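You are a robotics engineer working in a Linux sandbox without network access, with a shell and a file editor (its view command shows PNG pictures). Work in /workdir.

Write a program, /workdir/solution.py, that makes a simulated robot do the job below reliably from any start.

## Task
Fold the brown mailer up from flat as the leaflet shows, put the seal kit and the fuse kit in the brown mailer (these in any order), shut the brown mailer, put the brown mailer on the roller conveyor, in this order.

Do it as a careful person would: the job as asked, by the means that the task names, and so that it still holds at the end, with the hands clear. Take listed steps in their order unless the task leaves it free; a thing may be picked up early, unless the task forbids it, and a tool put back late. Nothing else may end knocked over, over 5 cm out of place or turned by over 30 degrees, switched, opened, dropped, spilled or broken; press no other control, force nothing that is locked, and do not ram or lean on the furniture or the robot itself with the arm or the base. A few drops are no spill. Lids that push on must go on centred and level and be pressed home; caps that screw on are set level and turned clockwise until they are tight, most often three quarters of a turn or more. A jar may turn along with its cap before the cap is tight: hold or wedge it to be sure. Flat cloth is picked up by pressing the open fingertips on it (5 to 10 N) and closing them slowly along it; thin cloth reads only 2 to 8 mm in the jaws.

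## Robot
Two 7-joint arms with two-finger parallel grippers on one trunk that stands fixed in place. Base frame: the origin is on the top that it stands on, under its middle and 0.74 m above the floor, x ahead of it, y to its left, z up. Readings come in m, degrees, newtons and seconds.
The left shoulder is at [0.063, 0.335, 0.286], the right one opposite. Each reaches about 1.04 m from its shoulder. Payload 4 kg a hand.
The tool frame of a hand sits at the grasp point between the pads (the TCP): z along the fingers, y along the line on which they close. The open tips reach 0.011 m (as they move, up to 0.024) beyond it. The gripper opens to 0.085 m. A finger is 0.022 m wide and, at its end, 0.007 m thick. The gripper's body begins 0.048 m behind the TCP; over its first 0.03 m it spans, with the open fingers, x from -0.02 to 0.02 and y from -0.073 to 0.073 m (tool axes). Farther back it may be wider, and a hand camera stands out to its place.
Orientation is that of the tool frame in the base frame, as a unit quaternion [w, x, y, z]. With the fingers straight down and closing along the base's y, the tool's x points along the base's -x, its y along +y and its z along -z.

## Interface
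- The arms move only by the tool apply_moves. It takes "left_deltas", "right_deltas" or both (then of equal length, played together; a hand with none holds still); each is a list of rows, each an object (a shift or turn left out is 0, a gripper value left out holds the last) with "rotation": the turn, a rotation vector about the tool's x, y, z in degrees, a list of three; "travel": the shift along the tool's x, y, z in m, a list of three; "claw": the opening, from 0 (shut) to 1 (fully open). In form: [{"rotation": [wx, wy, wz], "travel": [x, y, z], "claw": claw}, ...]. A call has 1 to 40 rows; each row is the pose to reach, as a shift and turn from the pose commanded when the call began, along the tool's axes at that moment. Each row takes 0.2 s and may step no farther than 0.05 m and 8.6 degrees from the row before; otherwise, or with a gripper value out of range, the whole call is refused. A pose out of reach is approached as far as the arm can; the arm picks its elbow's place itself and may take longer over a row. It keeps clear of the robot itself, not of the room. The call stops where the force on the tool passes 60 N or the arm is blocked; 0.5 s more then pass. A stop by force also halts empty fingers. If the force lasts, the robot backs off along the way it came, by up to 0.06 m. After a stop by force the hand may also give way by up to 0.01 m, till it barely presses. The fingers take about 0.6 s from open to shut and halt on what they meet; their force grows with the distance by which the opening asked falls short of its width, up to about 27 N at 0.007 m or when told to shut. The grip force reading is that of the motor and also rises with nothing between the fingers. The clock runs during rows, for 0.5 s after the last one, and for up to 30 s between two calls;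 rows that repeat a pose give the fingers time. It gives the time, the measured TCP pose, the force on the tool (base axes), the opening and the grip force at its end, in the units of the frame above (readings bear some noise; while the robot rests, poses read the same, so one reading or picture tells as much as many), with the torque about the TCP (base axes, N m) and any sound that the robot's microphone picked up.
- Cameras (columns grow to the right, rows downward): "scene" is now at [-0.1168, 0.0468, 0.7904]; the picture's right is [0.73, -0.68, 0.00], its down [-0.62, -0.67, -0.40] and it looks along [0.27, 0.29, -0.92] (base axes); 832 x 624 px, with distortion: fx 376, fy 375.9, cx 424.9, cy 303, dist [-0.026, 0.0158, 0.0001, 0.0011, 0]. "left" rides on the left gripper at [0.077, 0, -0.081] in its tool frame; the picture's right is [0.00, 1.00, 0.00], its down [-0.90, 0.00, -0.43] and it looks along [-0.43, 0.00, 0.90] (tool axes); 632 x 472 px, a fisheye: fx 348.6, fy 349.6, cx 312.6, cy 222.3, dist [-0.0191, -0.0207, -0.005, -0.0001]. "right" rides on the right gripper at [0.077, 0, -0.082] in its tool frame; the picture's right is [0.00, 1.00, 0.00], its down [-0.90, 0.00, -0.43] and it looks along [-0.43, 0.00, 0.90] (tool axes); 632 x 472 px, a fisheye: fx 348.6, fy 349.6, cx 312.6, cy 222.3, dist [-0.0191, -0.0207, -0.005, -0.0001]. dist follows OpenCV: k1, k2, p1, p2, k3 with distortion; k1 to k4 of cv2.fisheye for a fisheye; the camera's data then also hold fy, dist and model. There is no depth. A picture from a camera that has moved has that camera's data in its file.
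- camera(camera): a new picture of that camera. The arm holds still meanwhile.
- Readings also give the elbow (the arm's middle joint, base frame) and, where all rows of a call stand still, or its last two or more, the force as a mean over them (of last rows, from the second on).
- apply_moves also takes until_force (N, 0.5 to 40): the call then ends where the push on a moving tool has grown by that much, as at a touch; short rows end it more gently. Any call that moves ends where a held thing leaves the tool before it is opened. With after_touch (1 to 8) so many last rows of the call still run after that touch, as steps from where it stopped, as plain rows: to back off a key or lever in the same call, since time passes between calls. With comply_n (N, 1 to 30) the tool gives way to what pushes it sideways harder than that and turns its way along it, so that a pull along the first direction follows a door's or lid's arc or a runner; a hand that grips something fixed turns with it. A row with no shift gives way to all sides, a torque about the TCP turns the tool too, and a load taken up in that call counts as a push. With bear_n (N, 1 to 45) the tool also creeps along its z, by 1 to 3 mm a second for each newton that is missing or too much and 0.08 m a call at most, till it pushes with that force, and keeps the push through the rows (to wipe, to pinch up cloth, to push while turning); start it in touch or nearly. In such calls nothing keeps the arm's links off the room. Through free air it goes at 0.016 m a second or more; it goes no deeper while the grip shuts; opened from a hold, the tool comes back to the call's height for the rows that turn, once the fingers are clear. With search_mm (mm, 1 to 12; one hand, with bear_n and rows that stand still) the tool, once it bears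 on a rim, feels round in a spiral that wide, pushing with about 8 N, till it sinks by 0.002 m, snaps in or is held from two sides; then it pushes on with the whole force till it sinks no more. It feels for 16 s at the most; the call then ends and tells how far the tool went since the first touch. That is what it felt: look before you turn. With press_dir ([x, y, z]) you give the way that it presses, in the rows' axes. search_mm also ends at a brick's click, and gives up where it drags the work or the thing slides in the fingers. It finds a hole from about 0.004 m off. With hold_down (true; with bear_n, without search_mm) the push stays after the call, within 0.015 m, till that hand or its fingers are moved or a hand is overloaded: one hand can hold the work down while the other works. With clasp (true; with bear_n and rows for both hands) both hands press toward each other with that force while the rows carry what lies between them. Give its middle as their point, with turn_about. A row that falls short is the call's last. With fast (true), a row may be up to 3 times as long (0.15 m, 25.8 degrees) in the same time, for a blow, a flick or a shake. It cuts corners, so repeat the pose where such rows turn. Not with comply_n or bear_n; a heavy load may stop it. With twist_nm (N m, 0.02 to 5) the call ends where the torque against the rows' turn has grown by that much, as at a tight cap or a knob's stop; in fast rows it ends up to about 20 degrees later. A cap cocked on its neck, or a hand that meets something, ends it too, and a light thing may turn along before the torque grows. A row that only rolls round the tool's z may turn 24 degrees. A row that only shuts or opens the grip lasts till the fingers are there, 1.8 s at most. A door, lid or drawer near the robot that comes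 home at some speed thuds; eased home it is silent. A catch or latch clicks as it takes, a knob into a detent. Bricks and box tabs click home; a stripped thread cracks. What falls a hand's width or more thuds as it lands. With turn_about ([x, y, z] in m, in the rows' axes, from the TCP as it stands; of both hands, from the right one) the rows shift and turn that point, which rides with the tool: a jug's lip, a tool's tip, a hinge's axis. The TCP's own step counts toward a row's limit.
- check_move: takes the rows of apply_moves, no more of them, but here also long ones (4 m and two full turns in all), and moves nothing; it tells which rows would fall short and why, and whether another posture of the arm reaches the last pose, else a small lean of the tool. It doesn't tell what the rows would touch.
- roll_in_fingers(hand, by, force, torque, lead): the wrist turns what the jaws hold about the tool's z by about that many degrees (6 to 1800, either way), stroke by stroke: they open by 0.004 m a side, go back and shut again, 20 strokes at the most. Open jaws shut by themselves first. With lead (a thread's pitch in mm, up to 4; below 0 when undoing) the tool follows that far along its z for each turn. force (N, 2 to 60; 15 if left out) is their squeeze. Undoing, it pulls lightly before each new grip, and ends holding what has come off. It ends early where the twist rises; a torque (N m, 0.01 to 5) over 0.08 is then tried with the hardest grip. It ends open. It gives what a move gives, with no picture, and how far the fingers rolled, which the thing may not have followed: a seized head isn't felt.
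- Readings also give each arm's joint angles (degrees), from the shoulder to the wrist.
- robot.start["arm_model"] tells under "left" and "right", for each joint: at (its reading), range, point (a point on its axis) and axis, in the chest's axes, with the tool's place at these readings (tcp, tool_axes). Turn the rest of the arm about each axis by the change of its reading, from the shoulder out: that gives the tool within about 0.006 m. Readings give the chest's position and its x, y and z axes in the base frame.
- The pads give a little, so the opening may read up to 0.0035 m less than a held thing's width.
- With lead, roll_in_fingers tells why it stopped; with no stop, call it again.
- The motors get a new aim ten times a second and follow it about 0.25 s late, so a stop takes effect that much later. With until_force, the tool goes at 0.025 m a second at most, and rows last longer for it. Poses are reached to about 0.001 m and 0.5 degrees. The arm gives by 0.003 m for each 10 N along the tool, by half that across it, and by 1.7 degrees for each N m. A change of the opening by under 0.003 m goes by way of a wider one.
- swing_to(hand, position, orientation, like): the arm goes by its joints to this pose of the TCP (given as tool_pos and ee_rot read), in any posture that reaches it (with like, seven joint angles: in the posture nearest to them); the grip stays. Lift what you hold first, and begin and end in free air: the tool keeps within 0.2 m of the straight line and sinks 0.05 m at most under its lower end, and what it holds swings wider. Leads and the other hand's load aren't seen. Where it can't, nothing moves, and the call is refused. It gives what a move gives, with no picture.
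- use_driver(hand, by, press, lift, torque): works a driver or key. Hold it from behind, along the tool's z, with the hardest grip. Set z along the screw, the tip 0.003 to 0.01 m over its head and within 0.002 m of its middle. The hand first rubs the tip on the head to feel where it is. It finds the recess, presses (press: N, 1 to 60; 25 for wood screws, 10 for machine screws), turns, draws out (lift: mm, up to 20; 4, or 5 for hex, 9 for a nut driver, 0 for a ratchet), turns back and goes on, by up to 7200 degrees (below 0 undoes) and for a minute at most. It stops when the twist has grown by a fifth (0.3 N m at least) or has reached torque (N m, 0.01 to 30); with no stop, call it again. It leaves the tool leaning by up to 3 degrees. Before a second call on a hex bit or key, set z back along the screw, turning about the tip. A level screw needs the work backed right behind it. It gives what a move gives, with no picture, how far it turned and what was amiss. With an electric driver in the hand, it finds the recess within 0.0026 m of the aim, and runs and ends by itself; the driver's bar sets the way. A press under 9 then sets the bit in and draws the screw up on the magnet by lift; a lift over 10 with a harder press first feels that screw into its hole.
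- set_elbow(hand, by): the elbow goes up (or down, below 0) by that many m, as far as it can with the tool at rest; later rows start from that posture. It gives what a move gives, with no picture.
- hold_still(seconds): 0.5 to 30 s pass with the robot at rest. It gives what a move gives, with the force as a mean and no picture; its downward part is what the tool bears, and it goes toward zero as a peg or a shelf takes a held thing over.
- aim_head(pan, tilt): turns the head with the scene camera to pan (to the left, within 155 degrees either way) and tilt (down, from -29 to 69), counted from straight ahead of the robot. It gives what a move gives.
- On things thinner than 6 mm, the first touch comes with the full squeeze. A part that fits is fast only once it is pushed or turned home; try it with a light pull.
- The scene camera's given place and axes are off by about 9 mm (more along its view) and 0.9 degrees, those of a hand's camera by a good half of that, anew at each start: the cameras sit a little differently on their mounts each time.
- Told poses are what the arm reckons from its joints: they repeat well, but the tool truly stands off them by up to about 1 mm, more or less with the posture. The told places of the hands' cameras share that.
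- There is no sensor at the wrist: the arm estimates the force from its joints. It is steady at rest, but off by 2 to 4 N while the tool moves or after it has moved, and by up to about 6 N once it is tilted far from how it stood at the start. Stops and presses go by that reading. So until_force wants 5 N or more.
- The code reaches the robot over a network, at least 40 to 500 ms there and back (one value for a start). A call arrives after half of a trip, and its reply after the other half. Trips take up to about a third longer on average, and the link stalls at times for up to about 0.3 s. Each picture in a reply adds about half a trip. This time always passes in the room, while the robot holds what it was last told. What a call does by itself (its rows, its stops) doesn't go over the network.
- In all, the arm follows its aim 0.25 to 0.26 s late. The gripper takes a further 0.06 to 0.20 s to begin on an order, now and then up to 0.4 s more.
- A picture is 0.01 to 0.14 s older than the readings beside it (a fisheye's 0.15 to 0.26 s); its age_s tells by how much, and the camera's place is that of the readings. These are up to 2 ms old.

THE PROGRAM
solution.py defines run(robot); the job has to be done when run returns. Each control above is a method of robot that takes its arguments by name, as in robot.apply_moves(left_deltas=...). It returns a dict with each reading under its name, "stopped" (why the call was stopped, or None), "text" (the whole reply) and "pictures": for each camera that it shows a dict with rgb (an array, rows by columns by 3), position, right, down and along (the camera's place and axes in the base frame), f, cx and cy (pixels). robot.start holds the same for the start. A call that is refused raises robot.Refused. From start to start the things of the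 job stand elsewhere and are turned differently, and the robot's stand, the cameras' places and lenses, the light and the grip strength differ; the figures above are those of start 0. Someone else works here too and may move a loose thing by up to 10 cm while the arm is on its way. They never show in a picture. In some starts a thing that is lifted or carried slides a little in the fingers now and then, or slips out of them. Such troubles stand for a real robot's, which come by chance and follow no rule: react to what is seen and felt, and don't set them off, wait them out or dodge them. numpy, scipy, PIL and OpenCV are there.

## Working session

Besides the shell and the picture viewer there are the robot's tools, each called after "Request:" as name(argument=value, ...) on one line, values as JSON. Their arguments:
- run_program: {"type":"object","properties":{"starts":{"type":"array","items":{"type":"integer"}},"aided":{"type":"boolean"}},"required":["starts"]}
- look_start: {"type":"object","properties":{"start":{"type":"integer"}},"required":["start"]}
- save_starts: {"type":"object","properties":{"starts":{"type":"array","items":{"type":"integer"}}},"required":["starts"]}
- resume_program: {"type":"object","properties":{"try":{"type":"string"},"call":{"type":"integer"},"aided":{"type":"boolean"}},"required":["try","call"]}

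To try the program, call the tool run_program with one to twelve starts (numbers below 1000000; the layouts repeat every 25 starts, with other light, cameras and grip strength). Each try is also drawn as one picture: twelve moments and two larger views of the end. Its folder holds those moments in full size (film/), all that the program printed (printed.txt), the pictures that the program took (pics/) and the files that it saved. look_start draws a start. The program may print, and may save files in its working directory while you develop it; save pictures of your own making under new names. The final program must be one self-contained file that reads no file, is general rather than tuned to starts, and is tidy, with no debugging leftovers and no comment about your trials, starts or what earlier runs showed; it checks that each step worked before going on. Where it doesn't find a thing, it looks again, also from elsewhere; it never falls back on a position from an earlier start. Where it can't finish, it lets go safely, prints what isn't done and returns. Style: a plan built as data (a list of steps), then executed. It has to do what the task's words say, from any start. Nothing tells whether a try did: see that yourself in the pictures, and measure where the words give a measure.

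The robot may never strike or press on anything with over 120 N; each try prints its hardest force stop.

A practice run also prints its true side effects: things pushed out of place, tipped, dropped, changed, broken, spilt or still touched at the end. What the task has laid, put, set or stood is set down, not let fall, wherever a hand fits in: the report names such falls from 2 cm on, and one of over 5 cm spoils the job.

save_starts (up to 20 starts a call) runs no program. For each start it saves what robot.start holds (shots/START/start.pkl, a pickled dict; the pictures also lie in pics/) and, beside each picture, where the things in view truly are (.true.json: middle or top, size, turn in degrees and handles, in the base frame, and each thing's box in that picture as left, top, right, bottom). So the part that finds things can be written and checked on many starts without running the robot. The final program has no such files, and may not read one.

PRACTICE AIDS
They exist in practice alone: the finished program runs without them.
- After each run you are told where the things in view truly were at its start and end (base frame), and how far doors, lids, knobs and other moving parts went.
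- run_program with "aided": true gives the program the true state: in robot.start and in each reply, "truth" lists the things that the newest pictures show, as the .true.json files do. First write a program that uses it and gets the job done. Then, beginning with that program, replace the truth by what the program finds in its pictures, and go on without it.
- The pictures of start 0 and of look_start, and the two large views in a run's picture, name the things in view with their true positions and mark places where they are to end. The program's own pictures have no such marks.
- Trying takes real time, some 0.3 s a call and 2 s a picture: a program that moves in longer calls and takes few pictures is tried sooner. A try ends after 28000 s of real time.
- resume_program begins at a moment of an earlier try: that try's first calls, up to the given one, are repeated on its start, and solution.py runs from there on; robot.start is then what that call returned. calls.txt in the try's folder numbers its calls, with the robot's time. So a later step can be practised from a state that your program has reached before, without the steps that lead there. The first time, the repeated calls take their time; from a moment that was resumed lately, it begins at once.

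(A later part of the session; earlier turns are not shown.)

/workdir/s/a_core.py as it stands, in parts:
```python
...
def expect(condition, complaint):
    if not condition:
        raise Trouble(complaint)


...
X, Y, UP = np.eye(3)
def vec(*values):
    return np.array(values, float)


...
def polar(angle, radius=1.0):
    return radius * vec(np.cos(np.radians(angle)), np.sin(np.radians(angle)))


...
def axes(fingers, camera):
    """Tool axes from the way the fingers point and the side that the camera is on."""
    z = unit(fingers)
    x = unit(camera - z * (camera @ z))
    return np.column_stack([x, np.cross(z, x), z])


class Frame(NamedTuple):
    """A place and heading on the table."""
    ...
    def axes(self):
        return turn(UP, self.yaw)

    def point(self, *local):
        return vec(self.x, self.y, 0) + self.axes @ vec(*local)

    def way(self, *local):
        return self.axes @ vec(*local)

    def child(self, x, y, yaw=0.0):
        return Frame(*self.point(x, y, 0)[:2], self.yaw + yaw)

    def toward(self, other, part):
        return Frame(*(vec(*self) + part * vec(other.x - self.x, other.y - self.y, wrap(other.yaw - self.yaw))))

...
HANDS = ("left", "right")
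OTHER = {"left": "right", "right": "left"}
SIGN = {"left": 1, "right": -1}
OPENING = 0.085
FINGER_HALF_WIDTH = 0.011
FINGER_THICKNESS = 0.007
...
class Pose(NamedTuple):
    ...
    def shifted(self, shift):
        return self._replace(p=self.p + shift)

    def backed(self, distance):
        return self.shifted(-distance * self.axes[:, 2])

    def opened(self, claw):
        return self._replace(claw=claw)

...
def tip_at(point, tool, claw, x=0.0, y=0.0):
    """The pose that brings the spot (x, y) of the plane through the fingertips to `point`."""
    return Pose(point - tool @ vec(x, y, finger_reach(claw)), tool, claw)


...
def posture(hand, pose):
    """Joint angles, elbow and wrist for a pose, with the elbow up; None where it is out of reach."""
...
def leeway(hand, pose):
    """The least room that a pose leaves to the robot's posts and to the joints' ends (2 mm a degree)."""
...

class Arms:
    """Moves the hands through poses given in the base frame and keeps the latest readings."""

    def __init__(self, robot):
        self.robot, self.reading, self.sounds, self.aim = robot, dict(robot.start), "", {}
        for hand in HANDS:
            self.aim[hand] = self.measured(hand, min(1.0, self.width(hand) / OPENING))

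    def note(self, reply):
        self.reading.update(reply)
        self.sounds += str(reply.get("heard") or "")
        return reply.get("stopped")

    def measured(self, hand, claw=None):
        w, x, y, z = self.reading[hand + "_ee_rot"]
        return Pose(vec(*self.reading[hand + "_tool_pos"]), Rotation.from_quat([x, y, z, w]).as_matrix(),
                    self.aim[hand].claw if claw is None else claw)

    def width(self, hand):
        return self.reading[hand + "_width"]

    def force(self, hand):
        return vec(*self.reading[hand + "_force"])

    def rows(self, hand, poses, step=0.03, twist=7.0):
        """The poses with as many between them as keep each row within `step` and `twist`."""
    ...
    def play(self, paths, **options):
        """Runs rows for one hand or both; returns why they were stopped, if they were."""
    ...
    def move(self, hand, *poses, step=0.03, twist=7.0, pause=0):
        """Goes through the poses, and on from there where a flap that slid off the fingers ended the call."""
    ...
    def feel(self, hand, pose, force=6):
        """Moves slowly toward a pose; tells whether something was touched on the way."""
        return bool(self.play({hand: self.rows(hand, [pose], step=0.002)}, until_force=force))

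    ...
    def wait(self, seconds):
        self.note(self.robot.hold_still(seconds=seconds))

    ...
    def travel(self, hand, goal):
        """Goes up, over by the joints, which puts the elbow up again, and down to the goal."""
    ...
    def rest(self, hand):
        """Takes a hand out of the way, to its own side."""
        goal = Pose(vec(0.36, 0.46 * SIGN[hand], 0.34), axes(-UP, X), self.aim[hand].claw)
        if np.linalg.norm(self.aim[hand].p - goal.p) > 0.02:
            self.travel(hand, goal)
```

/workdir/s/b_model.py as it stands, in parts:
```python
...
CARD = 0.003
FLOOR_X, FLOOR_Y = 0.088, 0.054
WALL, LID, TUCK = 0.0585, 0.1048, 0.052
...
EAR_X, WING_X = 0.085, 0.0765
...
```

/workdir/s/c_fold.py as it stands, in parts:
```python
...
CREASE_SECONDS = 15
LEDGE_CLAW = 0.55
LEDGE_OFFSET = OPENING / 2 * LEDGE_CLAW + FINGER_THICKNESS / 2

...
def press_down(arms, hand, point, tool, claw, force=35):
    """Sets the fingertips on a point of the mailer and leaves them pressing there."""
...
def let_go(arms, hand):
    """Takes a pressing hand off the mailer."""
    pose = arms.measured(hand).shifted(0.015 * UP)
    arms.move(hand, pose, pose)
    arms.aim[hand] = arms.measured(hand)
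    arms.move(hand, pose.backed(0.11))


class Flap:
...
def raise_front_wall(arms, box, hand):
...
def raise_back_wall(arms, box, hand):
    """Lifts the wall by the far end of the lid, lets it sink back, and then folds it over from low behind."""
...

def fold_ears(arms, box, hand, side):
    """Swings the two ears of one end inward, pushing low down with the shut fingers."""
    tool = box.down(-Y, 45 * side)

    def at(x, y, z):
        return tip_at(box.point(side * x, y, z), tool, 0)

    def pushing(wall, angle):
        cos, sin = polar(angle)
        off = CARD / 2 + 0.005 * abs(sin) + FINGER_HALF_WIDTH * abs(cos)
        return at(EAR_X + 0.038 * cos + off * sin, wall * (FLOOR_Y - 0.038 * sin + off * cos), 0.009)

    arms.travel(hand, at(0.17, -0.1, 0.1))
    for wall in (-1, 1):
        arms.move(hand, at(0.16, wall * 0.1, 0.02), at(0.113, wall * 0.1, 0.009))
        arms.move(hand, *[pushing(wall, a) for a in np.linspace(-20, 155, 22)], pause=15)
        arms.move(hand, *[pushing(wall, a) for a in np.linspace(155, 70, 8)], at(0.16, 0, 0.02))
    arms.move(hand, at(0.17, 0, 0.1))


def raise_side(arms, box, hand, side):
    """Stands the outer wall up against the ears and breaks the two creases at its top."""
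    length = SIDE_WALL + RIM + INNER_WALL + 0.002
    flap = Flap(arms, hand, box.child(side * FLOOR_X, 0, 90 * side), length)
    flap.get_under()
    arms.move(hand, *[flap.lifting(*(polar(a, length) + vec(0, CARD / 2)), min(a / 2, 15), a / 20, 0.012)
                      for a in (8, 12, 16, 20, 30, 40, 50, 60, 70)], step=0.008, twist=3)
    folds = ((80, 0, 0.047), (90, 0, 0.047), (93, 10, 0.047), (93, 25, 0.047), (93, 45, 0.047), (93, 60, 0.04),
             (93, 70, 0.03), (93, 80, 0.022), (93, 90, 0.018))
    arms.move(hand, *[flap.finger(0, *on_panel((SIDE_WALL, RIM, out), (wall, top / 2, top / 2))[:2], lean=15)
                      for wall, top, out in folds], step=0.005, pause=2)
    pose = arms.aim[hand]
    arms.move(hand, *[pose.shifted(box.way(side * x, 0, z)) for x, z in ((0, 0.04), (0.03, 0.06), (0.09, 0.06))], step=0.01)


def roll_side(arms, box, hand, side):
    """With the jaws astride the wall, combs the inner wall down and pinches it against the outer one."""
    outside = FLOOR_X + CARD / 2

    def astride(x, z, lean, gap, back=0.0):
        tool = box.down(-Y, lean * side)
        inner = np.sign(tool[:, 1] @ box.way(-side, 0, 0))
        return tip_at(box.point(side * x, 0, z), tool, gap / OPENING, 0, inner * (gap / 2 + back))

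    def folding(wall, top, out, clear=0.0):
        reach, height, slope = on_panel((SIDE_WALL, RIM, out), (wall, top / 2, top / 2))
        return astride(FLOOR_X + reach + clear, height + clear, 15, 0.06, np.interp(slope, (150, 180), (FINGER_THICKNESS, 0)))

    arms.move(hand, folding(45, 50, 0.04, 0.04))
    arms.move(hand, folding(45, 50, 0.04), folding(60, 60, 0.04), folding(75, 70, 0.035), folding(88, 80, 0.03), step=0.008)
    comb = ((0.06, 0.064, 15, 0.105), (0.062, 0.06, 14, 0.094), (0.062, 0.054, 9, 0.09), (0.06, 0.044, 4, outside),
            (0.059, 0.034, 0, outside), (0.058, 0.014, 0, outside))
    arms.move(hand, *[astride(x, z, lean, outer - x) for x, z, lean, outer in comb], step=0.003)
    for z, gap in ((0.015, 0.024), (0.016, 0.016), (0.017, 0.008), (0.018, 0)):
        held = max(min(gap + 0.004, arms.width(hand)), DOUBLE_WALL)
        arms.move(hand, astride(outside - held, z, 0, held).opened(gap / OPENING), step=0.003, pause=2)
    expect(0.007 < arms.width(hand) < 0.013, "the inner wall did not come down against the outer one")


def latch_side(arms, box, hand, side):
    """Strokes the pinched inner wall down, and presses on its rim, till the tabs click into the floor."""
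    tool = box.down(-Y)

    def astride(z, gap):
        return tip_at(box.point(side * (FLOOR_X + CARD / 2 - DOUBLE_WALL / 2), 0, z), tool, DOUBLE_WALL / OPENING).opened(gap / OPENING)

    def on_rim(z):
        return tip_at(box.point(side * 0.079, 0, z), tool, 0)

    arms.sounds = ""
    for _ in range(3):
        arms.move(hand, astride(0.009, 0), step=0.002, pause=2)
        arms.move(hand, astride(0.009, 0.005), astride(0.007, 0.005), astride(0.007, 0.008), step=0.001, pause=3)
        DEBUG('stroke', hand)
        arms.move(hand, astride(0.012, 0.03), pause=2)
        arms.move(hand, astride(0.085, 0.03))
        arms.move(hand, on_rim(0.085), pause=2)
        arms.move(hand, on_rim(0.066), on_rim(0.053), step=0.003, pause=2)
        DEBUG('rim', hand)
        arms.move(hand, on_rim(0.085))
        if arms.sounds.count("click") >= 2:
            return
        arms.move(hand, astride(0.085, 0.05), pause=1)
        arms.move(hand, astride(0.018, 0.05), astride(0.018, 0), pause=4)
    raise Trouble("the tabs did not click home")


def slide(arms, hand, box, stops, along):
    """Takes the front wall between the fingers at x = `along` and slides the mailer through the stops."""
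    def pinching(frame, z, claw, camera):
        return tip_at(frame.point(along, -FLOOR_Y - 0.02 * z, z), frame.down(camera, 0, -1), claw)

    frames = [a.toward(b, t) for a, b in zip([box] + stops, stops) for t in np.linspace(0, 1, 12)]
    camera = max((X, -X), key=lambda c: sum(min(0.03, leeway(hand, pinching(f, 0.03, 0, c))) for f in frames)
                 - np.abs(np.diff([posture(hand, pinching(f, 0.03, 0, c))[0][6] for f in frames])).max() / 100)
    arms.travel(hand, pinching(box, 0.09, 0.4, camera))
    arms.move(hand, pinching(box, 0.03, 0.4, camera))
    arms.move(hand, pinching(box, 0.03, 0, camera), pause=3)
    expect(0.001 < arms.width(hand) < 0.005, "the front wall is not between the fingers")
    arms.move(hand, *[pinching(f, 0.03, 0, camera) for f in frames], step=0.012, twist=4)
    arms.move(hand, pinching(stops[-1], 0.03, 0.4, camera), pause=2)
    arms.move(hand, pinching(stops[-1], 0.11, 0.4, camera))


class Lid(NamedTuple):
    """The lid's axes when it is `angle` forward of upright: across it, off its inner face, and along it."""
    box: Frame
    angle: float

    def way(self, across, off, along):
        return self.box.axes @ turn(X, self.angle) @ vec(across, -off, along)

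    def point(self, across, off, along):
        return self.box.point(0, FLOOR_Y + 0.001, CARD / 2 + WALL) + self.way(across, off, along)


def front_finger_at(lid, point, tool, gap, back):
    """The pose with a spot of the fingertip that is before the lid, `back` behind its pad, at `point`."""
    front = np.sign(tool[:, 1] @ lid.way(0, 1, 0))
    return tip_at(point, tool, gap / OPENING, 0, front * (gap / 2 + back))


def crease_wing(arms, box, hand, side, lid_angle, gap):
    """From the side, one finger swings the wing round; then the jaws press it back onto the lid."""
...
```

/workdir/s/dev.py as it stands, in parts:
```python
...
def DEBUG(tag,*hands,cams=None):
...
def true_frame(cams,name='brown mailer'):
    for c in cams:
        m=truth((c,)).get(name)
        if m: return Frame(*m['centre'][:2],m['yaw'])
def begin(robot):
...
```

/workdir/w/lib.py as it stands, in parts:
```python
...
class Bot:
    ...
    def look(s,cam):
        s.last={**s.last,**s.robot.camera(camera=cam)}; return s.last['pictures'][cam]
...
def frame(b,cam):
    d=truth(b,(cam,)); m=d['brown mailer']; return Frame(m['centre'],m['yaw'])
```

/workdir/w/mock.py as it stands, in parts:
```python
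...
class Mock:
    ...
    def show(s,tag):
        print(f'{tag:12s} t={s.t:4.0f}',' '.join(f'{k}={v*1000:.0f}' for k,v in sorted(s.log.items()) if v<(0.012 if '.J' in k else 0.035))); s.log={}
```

```bash
cd /workdir; python3 - <<'E'
s=open('s/c_fold.py').read()
a=s.index('def fold_ears'); b=s.index('def raise_side')
s=s[:a]+'''def fold_ears(arms, box, hand, side):
    """Swings the two ears of one end inward, pushing low down with the shut fingers."""
    def at(x, y, z):
        return tip_at(box.point(side * x, y, z), box.down(-Y, side * np.interp(y, (0.03, 0.08), (45, 25))), 0)

    def pushing(wall, angle):
        cos, sin = polar(angle)
        off = CARD / 2 + 0.005 * abs(sin) + FINGER_HALF_WIDTH * abs(cos)
        return at(EAR_X + 0.038 * cos + off * sin, wall * (FLOOR_Y - 0.038 * sin + off * cos), 0.009)

    arms.travel(hand, at(0.155, -0.07, 0.1))
    for wall in (-1, 1):
        arms.move(hand, at(0.155, wall * 0.06, 0.03), at(0.145, wall * 0.1, 0.02), at(0.113, wall * 0.1, 0.009))
        arms.move(hand, *[pushing(wall, a) for a in np.linspace(-20, 155, 22)], pause=15)
        arms.move(hand, *[pushing(wall, a) for a in np.linspace(155, 70, 8)], at(0.14, 0, 0.02))
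    arms.move(hand, at(0.15, 0, 0.1))


'''+s[b:]
s=s.replace("tool = box.down(-Y, lean * side)","tool = box.down(Y, lean * side)").replace("box.point(side * x, 0, z), tool, gap / OPENING","box.point(side * x, ROLL_Y, z), tool, gap / OPENING")
s=s.replace("    tool = box.down(-Y)\n","    tool = box.down(Y)\n").replace("DOUBLE_WALL / 2), 0, z)","DOUBLE_WALL / 2), ROLL_Y, z)").replace("side * 0.079, 0, z","side * 0.079, ROLL_Y, z")
s=s.replace("LEDGE_CLAW = 0.55\n","ROLL_Y = -0.015\nLEDGE_CLAW = 0.55\n")
s=s.replace("    arms.move(hand, folding(45, 50, 0.04, 0.04))\n","    arms.travel(hand, folding(45, 50, 0.04, 0.04))\n")
a=s.index('def slide('); b=s.index('class Lid')
s=s[:a]+'''def slide(arms, box, stops):
    """Takes the front wall between the fingers of the hand that is best placed and slides the mailer through the stops."""
    def pinching(grip, frame, z=0.03, claw=0.0):
        _, along, camera, lean = grip
        tool = frame.down(camera * X, lean, -1)
        return tip_at(frame.point(along, -FLOOR_Y - 0.0005, 0.03), tool, claw).backed((z - 0.03) / -tool[2, 2])

    frames = [a.toward(b, t) for a, b in zip([box] + stops, stops) for t in np.linspace(0, 1, 12)]
    grip = max(itertools.product(HANDS, (-0.05, -0.025, 0.025, 0.05), (1, -1), (0, -12, 12)),
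               key=lambda g: path_leeway(g[0], [pinching(g, f, claw=0.4) for f in frames]) - abs(g[3]) / 4000)
    hand = grip[0]
    arms.rest(OTHER[hand])
    arms.travel(hand, pinching(grip, box, 0.09, 0.4))
    arms.move(hand, pinching(grip, box, claw=0.4))
    arms.move(hand, pinching(grip, box), pause=3)
    expect(0.001 < arms.width(hand) < 0.005, "the front wall is not between the fingers")
    arms.move(hand, *[pinching(grip, f) for f in frames], step=0.012, twist=4)
    arms.move(hand, pinching(grip, stops[-1], claw=0.4), pause=2)
    arms.move(hand, pinching(grip, stops[-1], 0.11, 0.4))
    return hand


'''+s[b:]
s+='''

def crease_tuck(arms, lid, hand, side, gap):
    """While the other hand holds the lid, one finger swings the tuck flap round; then the jaws press it onto the lid."""
    tool = axes(-lid.way(0, 0, 1), lid.way(side, 0, 0))

    def pose(out, off, opening, back=0.0):
        return front_finger_at(lid, lid.point(side * 0.005, off, LID + out), tool, opening, back)

    def swinging(angle):
        out, off = polar(angle, 0.038) + polar(angle - 90, 0.002)
        return pose(out, off, np.interp(angle, (0, 70), (0.005, 0.06)), np.interp(angle, (60, 120), (FINGER_THICKNESS, 0)))

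    arms.travel(hand, pose(0.09, -0.022, 0.005))
    arms.move(hand, pose(0.038, -0.022, 0.005), step=0.015)
    for a in (0, 30, 60, 90, 115):
        arms.move(hand, *[swinging(x) for x in np.linspace(max(0, a - 25), a, 4)], step=0.006)
        DEBUG('tuck %d' % a, hand, OTHER[hand])
    arms.move(hand, swinging(135), pose(-0.03, 0.022, 0.032), step=0.004)
    DEBUG('tuck 135', hand, OTHER[hand])
    arms.move(hand, pose(-0.03, gap - CARD / 2, gap), step=0.003, pause=3)
    DEBUG('tuck shut', hand, OTHER[hand])
    return pose


def shut_lid(arms, box, hand, side):
    """One finger pushes the lid over while the other keeps the tuck flap inside the front wall."""
    tool = box.down(-side * X)
    rear = np.sign(tool[:, 1] @ box.way(0, 1, 0))

    def pushing(angle, along, gap, clear=0.0):
        return tip_at(Lid(box, angle).point(-side * 0.012, -CARD / 2 - clear, along), tool, gap / OPENING, 0, rear * gap / 2)

    def at_ridge(angle, clear=0.0):
        ridge = pushing(angle, LID, 0.07)
        return ridge.shifted(box.way(0, clear, -0.02))

    arms.travel(hand, at_ridge(-45, 0.012).shifted(0.08 * UP))
    arms.move(hand, at_ridge(-45, 0.012))
    arms.move(hand, *map(at_ridge, np.linspace(-45, 0, 8)), step=0.006)
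    DEBUG('lid 0', hand)
    for angle, along, gap in ((15, 0.083, 0.066), (30, 0.076, 0.062), (42, 0.066, 0.06), (50, 0.06, 0.06), (56, 0.056, 0.06), (62, 0.054, 0.059), (68, 0.054, 0.057)):
        arms.move(hand, pushing(angle, along, gap), step=0.004)
        DEBUG('lid %d' % angle, hand)
    for angle, along, gap in ((68, 0.054, 0.08), (78, 0.075, 0.07), (86, 0.085, 0.07), (91, 0.085, 0.07)):
        arms.move(hand, pushing(angle, along, gap), step=0.004)
        DEBUG('lid %d' % angle, hand)
    arms.wait(3)
    arms.move(hand, arms.aim[hand].shifted(0.1 * UP), step=0.01)
'''
open('s/c_fold.py','w').write(s)
s=open('s/a_core.py').read()
s=s.replace('''class Arms:''','''def path_leeway(hand, poses):
    """The least leeway along a path; none where a joint would have to wrap round."""
    least = min(leeway(hand, pose) for pose in poses)
    if least > -1 and np.abs(np.diff([posture(hand, pose)[0] for pose in poses], axis=0)).max() > 150:
        return -0.5
    return least


class Arms:''')
open('s/a_core.py','w').write(s)
E
cat > s/d_pack.py <<'E'


# ---------------------------------------------------------------- moving things

class Grip(NamedTuple):
    """A way to take a kit across its width: the side of the camera, the lean and the shift along the kit."""
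    hand: str
    camera: int
    lean: float
    shift: float

    def pose(self, kit, base, gap):
        """The hand's pose for a kit whose underside is at the height `base`."""
        height = base + 0.006 + FINGER_HALF_WIDTH * 0.7 * abs(np.sin(np.radians(self.lean)))
        return tip_at(kit.point(self.shift, 0, height), kit.down(self.camera * X, self.lean), gap / OPENING)


def choose_grip(kit, width, targets, into_box):
    """The grip and target that leave most room both where the kit lies and where it goes."""
    def merit(choice):
        grip, target = choice
        room = min(0.025, *(leeway(grip.hand, grip.pose(frame, 0, width + 0.02)) for frame in (kit, target)))
        return room - abs(grip.lean) / 5000 - abs(grip.shift) / 4

    leans, shifts = ((0, -12, 12, -25), (0,)) if into_box else ((0, -15, 15, -30, 30, -42), (0, -0.02, 0.02))
    grips = [Grip(hand, camera, lean * camera, shift) for hand, camera, lean, shift in itertools.product(HANDS, (1, -1), leans, shifts)]
    best = max(itertools.product(grips, targets), key=merit)
    print('grip', best, round(merit(best), 3))
    return best


def take_kit(arms, grip, kit, width):
    hand, ready = grip.hand, grip.pose(kit, 0, width).opened((width + 0.02) / OPENING)
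    arms.move(hand, ready.shifted(0.04 * UP))
    arms.move(hand, ready, step=0.01)
    arms.move(hand, ready.opened(0), pause=2)
    expect(abs(arms.width(hand) - width) < 0.006, "the kit is not between the fingers")
    arms.move(hand, ready.opened(0).shifted(0.05 * UP), step=0.012)


def put_kit(arms, grip, target, base, width):
    hand, down = grip.hand, grip.pose(target, base, width).opened(0)
    arms.travel(hand, down.shifted(0.1 * UP))
    expect(abs(arms.width(hand) - width) < 0.006, "the kit slipped from the fingers")
    arms.move(hand, down.shifted(0.04 * UP))
    arms.feel(hand, down.shifted(-0.006 * UP), 5)
    print('put: above', round(arms.measured(hand).p[2] - down.p[2], 4), arms.force(hand))
    loose = arms.aim[hand].shifted(0.001 * UP).opened((width + 0.005) / OPENING)
    arms.move(hand, loose, pause=3)
    arms.move(hand, loose.shifted(0.1 * UP), step=0.015)


def drag(arms, hand, spot, shift):
    """Presses on the flat blank and draws it along; it follows by a bit under half of the stroke."""
    tools = [Frame(0, 0, yaw).down(X, lean) for yaw in range(0, 360, 45) for lean in (0, -20)]
    tool = max(tools, key=lambda t: min(0.03, path_leeway(hand, [tip_at(spot + k * shift, t, 0) for k in np.linspace(0, 1, 4)])) - t[2, 2] / 20)
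    start = tip_at(spot, tool, 0)
    arms.travel(hand, start.shifted(0.02 * UP))
    expect(arms.feel(hand, start.shifted(-0.005 * UP)), "the fingers did not meet the blank")
    pose = arms.aim[hand]
    arms.play({hand: arms.rows(hand, [pose, pose.shifted(shift)], step=0.008)}, bear_n=8, press_dir=(tool.T @ -UP).tolist())
    arms.move(hand, arms.aim[hand].shifted(0.05 * UP))


def clasping(box, base, toward, hand, squeeze):
    """The pose of a hand against its end of the shut mailer; the hand that is farther from the conveyor leans far out."""
    side = -SIGN[hand]
    tool = box.down(-side * X, side * (42 if side == toward else 10))
    return tip_at(box.point(side * (FLOOR_X + CARD / 2 - squeeze), 0, base + 0.036), tool, 0.6, FINGER_HALF_WIDTH)


def carry_to_conveyor(arms, box, goal, toward):
    """Clasps the mailer by its ends, lifts it round the arm's foot and sets it down on the rollers."""
    def both(*waypoints, step=0.015):
        count = [int(np.hypot(np.hypot(a[0].x - b[0].x, a[0].y - b[0].y), a[1] - b[1]) / step + abs(a[2] - b[2]) / 0.002) + 1
                 for a, b in zip(waypoints, waypoints[1:])]
        states = [(a[0].toward(b[0], t), a[1] + t * (b[1] - a[1]), a[2] + t * (b[2] - a[2]))
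                  for a, b, n in zip(waypoints, waypoints[1:], count) for t in np.arange(1, n + 1) / n]
        return {hand: [clasping(frame, base, toward, hand, squeeze) for frame, base, squeeze in states] for hand in HANDS}

    for hand in HANDS:
        arms.travel(hand, clasping(box, 0.08, toward, hand, -0.02))
        arms.move(hand, clasping(box, 0, toward, hand, -0.02))
    tight = 0.006
    arms.play(both((box, 0, -0.02), (box, 0, tight), (box, 0, tight)))
    DEBUG('clasp', *HANDS)
    via = [Frame(0.29, 0.12 * toward, box.yaw), Frame(0.3, 0.4 * toward, goal.yaw)]
    arms.play(both((box, 0, tight), (box, 0.03, tight), step=0.005))
    DEBUG('lifted', *HANDS)
    arms.play(both((box, 0.03, tight), (box, 0.18, tight), (via[0], 0.2, tight), (via[1], 0.2, tight), (goal, 0.16, tight), (goal, 0.075, tight)))
    DEBUG('over', *HANDS)
    touched = arms.play(both((goal, 0.075, tight), (goal, 0.03, tight), step=0.002), until_force=6)
    DEBUG('down', *HANDS)
    expect(touched, "the mailer did not meet the conveyor")
    base = np.mean([arms.aim[hand].p[2] - clasping(goal, 0, toward, hand, 0).p[2] for hand in HANDS])
    arms.play({hand: arms.rows(hand, [arms.aim[hand].shifted(goal.way(-SIGN[hand] * 0.025, 0, 0))], step=0.002) for hand in HANDS})
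    arms.play({hand: arms.rows(hand, [clasping(goal, base + 0.1, toward, hand, -0.03)]) for hand in HANDS})
E
cat > s/exp.py <<'E'
BACK=Frame(0.19,0.015,-45); S1=Frame(0.2,-0.005,-55); S2=Frame(0.2,0.005,-125); S3=Frame(0.185,0,-90)
def S4(m): return Frame(0.2,-0.04*m,-90+30*m)
KITS={'seal kit':0.052,'fuse kit':0.046}
PARK={1:[(0.165,-0.262),(0.175,-0.345)],-1:[(0.175,0.345),(0.30,0.345)]}
def hold_far(arms,box,hand,side): press_down(arms,hand,box.point(-0.04*side,0,CARD),box.down(-side*X,-10*side),0)
def free(arms,worker): arms.rest(worker); let_go(arms,OTHER[worker]); arms.rest(OTHER[worker])
def s_front(arms,box,hand):
    press_down(arms,OTHER[hand],box.point(0,0.025,CARD),box.down(Y,0,11),1,30); raise_front_wall(arms,box,hand); DEBUG('front',hand); free(arms,hand)
def s_back(arms,box,hand='left'):
    press_down(arms,OTHER[hand],box.point(0,-0.018,CARD),box.down(-Y,0,-15),1,30); raise_back_wall(arms,box,hand); DEBUG('back',hand); free(arms,hand)
def s_slide(arms,box,stops): hand=slide(arms,box,stops); DEBUG('slid',hand); arms.rest(hand)
def s_side(arms,box,side,ears,roll):
    hand='right' if side>0 else 'left'; hold_far(arms,box,OTHER[hand],side)
    if ears: fold_ears(arms,box,hand,side); DEBUG('ears',hand)
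    if roll:
        raise_side(arms,box,hand,side); DEBUG('up',hand); roll_side(arms,box,hand,side); DEBUG('roll',hand); latch_side(arms,box,hand,side)
    free(arms,hand)
def s_wing(arms,box,side,tuck,gap=0.012,lam=-43):
    hand='right' if side>0 else 'left'; other=OTHER[hand]; hold_far(arms,box,other,side); pose=crease_wing(arms,box,hand,side,lam,gap)
    held=lambda a: pose(a,-0.027,gap-CARD/2,gap)
    if tuck:
        let_go(arms,other); arms.rest(other)
        arms.move(hand,held(lam).opened(0),pause=2); arms.move(hand,*[pose(a,-0.027,0.0045,0.006).opened(0) for a in np.linspace(lam,-20,5)],step=0.005); DEBUG('lid up',hand)
        tp=crease_tuck(arms,Lid(box,-20),other,-side,0.008); arms.wait(CREASE_SECONDS)
        arms.move(other,tp(-0.03,0.06,0.075),pause=2); arms.move(other,tp(0.08,0.06,0.075)); DEBUG('tuck free',other); arms.rest(other)
        arms.move(hand,*[held(a).opened(0) for a in np.linspace(-20,lam,5)],step=0.005)
    else: arms.wait(CREASE_SECONDS)
    arms.move(hand,pose(lam,-0.027,0.06,0.08),step=0.006,pause=2); arms.move(hand,pose(lam,0.06,0.06,0.08),step=0.015); DEBUG('wing free',hand)
    arms.rest(hand)
    if not tuck: let_go(arms,other); arms.rest(other)
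def s_kit(arms,kit,width,targets,base,into):
    grip,target=choose_grip(kit,width,targets,into); arms.rest(OTHER[grip.hand])
    arms.travel(grip.hand,grip.pose(kit,0.1,width+0.02)); take_kit(arms,grip,kit,width); put_kit(arms,grip,target,base,width); return target,grip.hand
def s_shut(arms,box,m):
    holder='right' if m>0 else 'left'; hand=OTHER[holder]; tool=box.down(m*X,12*m)
    press_down(arms,holder,box.point(m*0.0925,-0.01,0.062),tool,0,20); shut_lid(arms,box,hand,m); DEBUG('shut',hand); free(arms,hand); DEBUG('end')
def s_park(arms,m,find):
    for (n,w),spot in zip(KITS.items(),PARK[m]): s_kit(arms,find(n),w,[Frame(*spot,y) for y in (0,180,20,200)],0,False)
    for h in HANDS: arms.rest(h)
def s_drag(arms,goal):
    for _ in range(8):
        box=true_frame(('scene',)); need=vec(goal[0]-box.x,goal[1]-box.y,0); print('drag',box)
        if np.linalg.norm(need)<0.012: break
        shift=need/0.45; shift*=min(1,0.16/np.linalg.norm(shift))
        hand='right' if box.y>0 else 'left'; drag(arms,hand,box.point(0,0,CARD)-0.27*shift,shift); arms.rest(hand)
    return box
def run(robot):
    arms=begin(robot); m=1; look=lambda n='brown mailer': true_frame(('scene','left','right'),n)
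    s_park(arms,m,look)
    box=s_drag(arms,(0.205,0.05))
    s_front(arms,box,'right')
    s_slide(arms,box,[Frame(0.21,0.03,20),BACK]); s_back(arms,BACK)
    s_slide(arms,look(),[S1]); s_side(arms,S1,1,1,0)
    s_slide(arms,look(),[Frame(0.215,0,-90),S2]); s_side(arms,S2,-1,1,1)
    s_slide(arms,look(),[Frame(0.215,0,-90),S1]); s_side(arms,S1,1,0,1)
    s_slide(arms,look(),[S3]); s_wing(arms,S3,1,0); s_wing(arms,S3,-1,1)
E
w/mk; cat > w/m1.py <<'E'
from mock import *
F=S.Frame; m=Mock(); a=S.begin(m); a.note=S.Arms.note.__get__(a)
S.s_front(a,F(0.205,0.05,112),'right'); m.show('front')
S.s_slide(a,F(0.205,0.05,112),[F(0.21,0.03,20),S.BACK]); m.show(f'slide')
S.s_back(a,S.BACK); m.show('back'); M=F(.215,0,-90)
for A,B in ((S.BACK,[S.S1]),(S.S1,[M,S.S2]),(S.S2,[M,S.S1]),(S.S1,[S.S3]),(S.S3,[S.S4(1)])): S.s_slide(a,A,B); m.show(f'sl{B[-1].yaw}')
S.s_side(a,S.S1,1,1,0); m.show('ears+'); S.s_side(a,S.S1,1,0,1); m.show('roll+'); S.s_side(a,S.S2,-1,1,1); m.show('side-')
S.s_wing(a,S.S3,1,0); m.show('wing+'); S.s_wing(a,S.S3,-1,1); m.show('wing-')
for k in (1,-1):
  B=S.S4(k)
  for (n,w),spot in zip(S.KITS.items(),S.PARK[k]): S.s_kit(a,F(*spot,0),w,[B,B.child(0,0,180)],0.003,True); m.show('box kit')
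  for h in S.HANDS: a.rest(h)
  S.s_shut(a,B,k); m.show('shut')
  for g in ((0.1,0.605),(0.22,0.56)) if k>0 else ((0.18,-0.56),):
    S.carry_to_conveyor(a,B,F(*g,-90+20*k),k); m.show('carry')
    for h in S.HANDS: a.rest(h)
    m.log={}
E
cd w; python3 m1.py | sed 's/np.float64//g'
```

```text
front        t=  61 arms=6 l.post=-5 r.J6=11 r.leaf=-3
slide        t=  86 
back         t= 162 arms=26 l.leaf=27 r.J4=7 r.post=28
sl-55        t= 178 
sl-125       t= 196 l.post=25
sl-55        t= 214 l.post=25
sl-90        t= 230 l.post=30
sl-60        t= 246 l.post=30
ears+        t= 300 l.J4=5 r.J4=3 r.leaf=-23
roll+        t= 376 arms=14 l.J4=5 r.J4=2 r.JUMP=-1000 r.leaf=-14
side-        t= 480 arms=14 l.J4=3 l.leaf=-20 r.J4=5
wing+        t= 537 l.J4=4 r.leaf=-6
wing-        t= 617 l.J4=3 r.J4=4
grip (Grip(hand='left', camera=1, lean=0, shift=0), Frame(x=0.2, y=-0.04, yaw=-60)) 0.025
put: above -0.004 [0. 0. 0.]
box kit      t= 638 arms=24 l.post=28
grip (Grip(hand='left', camera=1, lean=12, shift=0), Frame(x=0.2, y=-0.04, yaw=-60)) 0.023
put: above -0.006 [0. 0. 0.]
box kit      t= 661 arms=34 l.post=26
shut         t= 715 arms=20 l.J7=-5 l.JUMP=-1000 r.J4=5
carry        t= 754 l.J4=-2 l.J7=10 l.post=21 r.J4=10 r.J7=-4
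carry        t= 801 l.J4=-2 l.post=21 r.J4=10 r.J7=-4
grip (Grip(hand='right', camera=1, lean=12, shift=0), Frame(x=0.2, y=0.04, yaw=-120)) 0.023
put: above -0.006 [0. 0. 0.]
box kit      t= 833 arms=34 r.J7=7 r.post=27
grip (Grip(hand='right', camera=1, lean=-12, shift=0), Frame(x=(0.2), y=(0.04), yaw=60)) 0.023
put: above -0.006 [0. 0. 0.]
box kit      t= 856 arms=29 r.J7=7 r.post=27
shut         t= 910 arms=20 l.J4=5 r.J7=-5 r.JUMP=-1000
carry        t= 947 l.J4=10 l.J7=-4 r.J4=-2 r.post=21
```

```bash
cd /workdir; ls; ls s w; wc -l s/*.py w/*.py
```

```text
__pycache__
pics
runs
s
shots
solution.py
start0
w
s:
a_core.py
b_model.py
c_fold.py
d_pack.py
dev.py
exp.py

w:
a.png
cam.py
e1.py
geo.py
kin.py
leaf.png
lib.py
m1.py
mk
mock.py
o.py
outline.py
ph.py
sheet.py
sheet0.png
sheet1.png
sheet2.png
sheet3.png
sheet4.png
t.py
t2.py
  312 s/a_core.py
   10 s/b_model.py
  311 s/c_fold.py
   97 s/d_pack.py
   37 s/dev.py
   56 s/exp.py
   18 w/cam.py
   17 w/e1.py
   19 w/geo.py
   44 w/kin.py
   96 w/lib.py
   17 w/m1.py
   42 w/mock.py
   10 w/o.py
   14 w/outline.py
  118 w/ph.py
   11 w/sheet.py
   99 w/t.py
   10 w/t2.py
 1338 total
```

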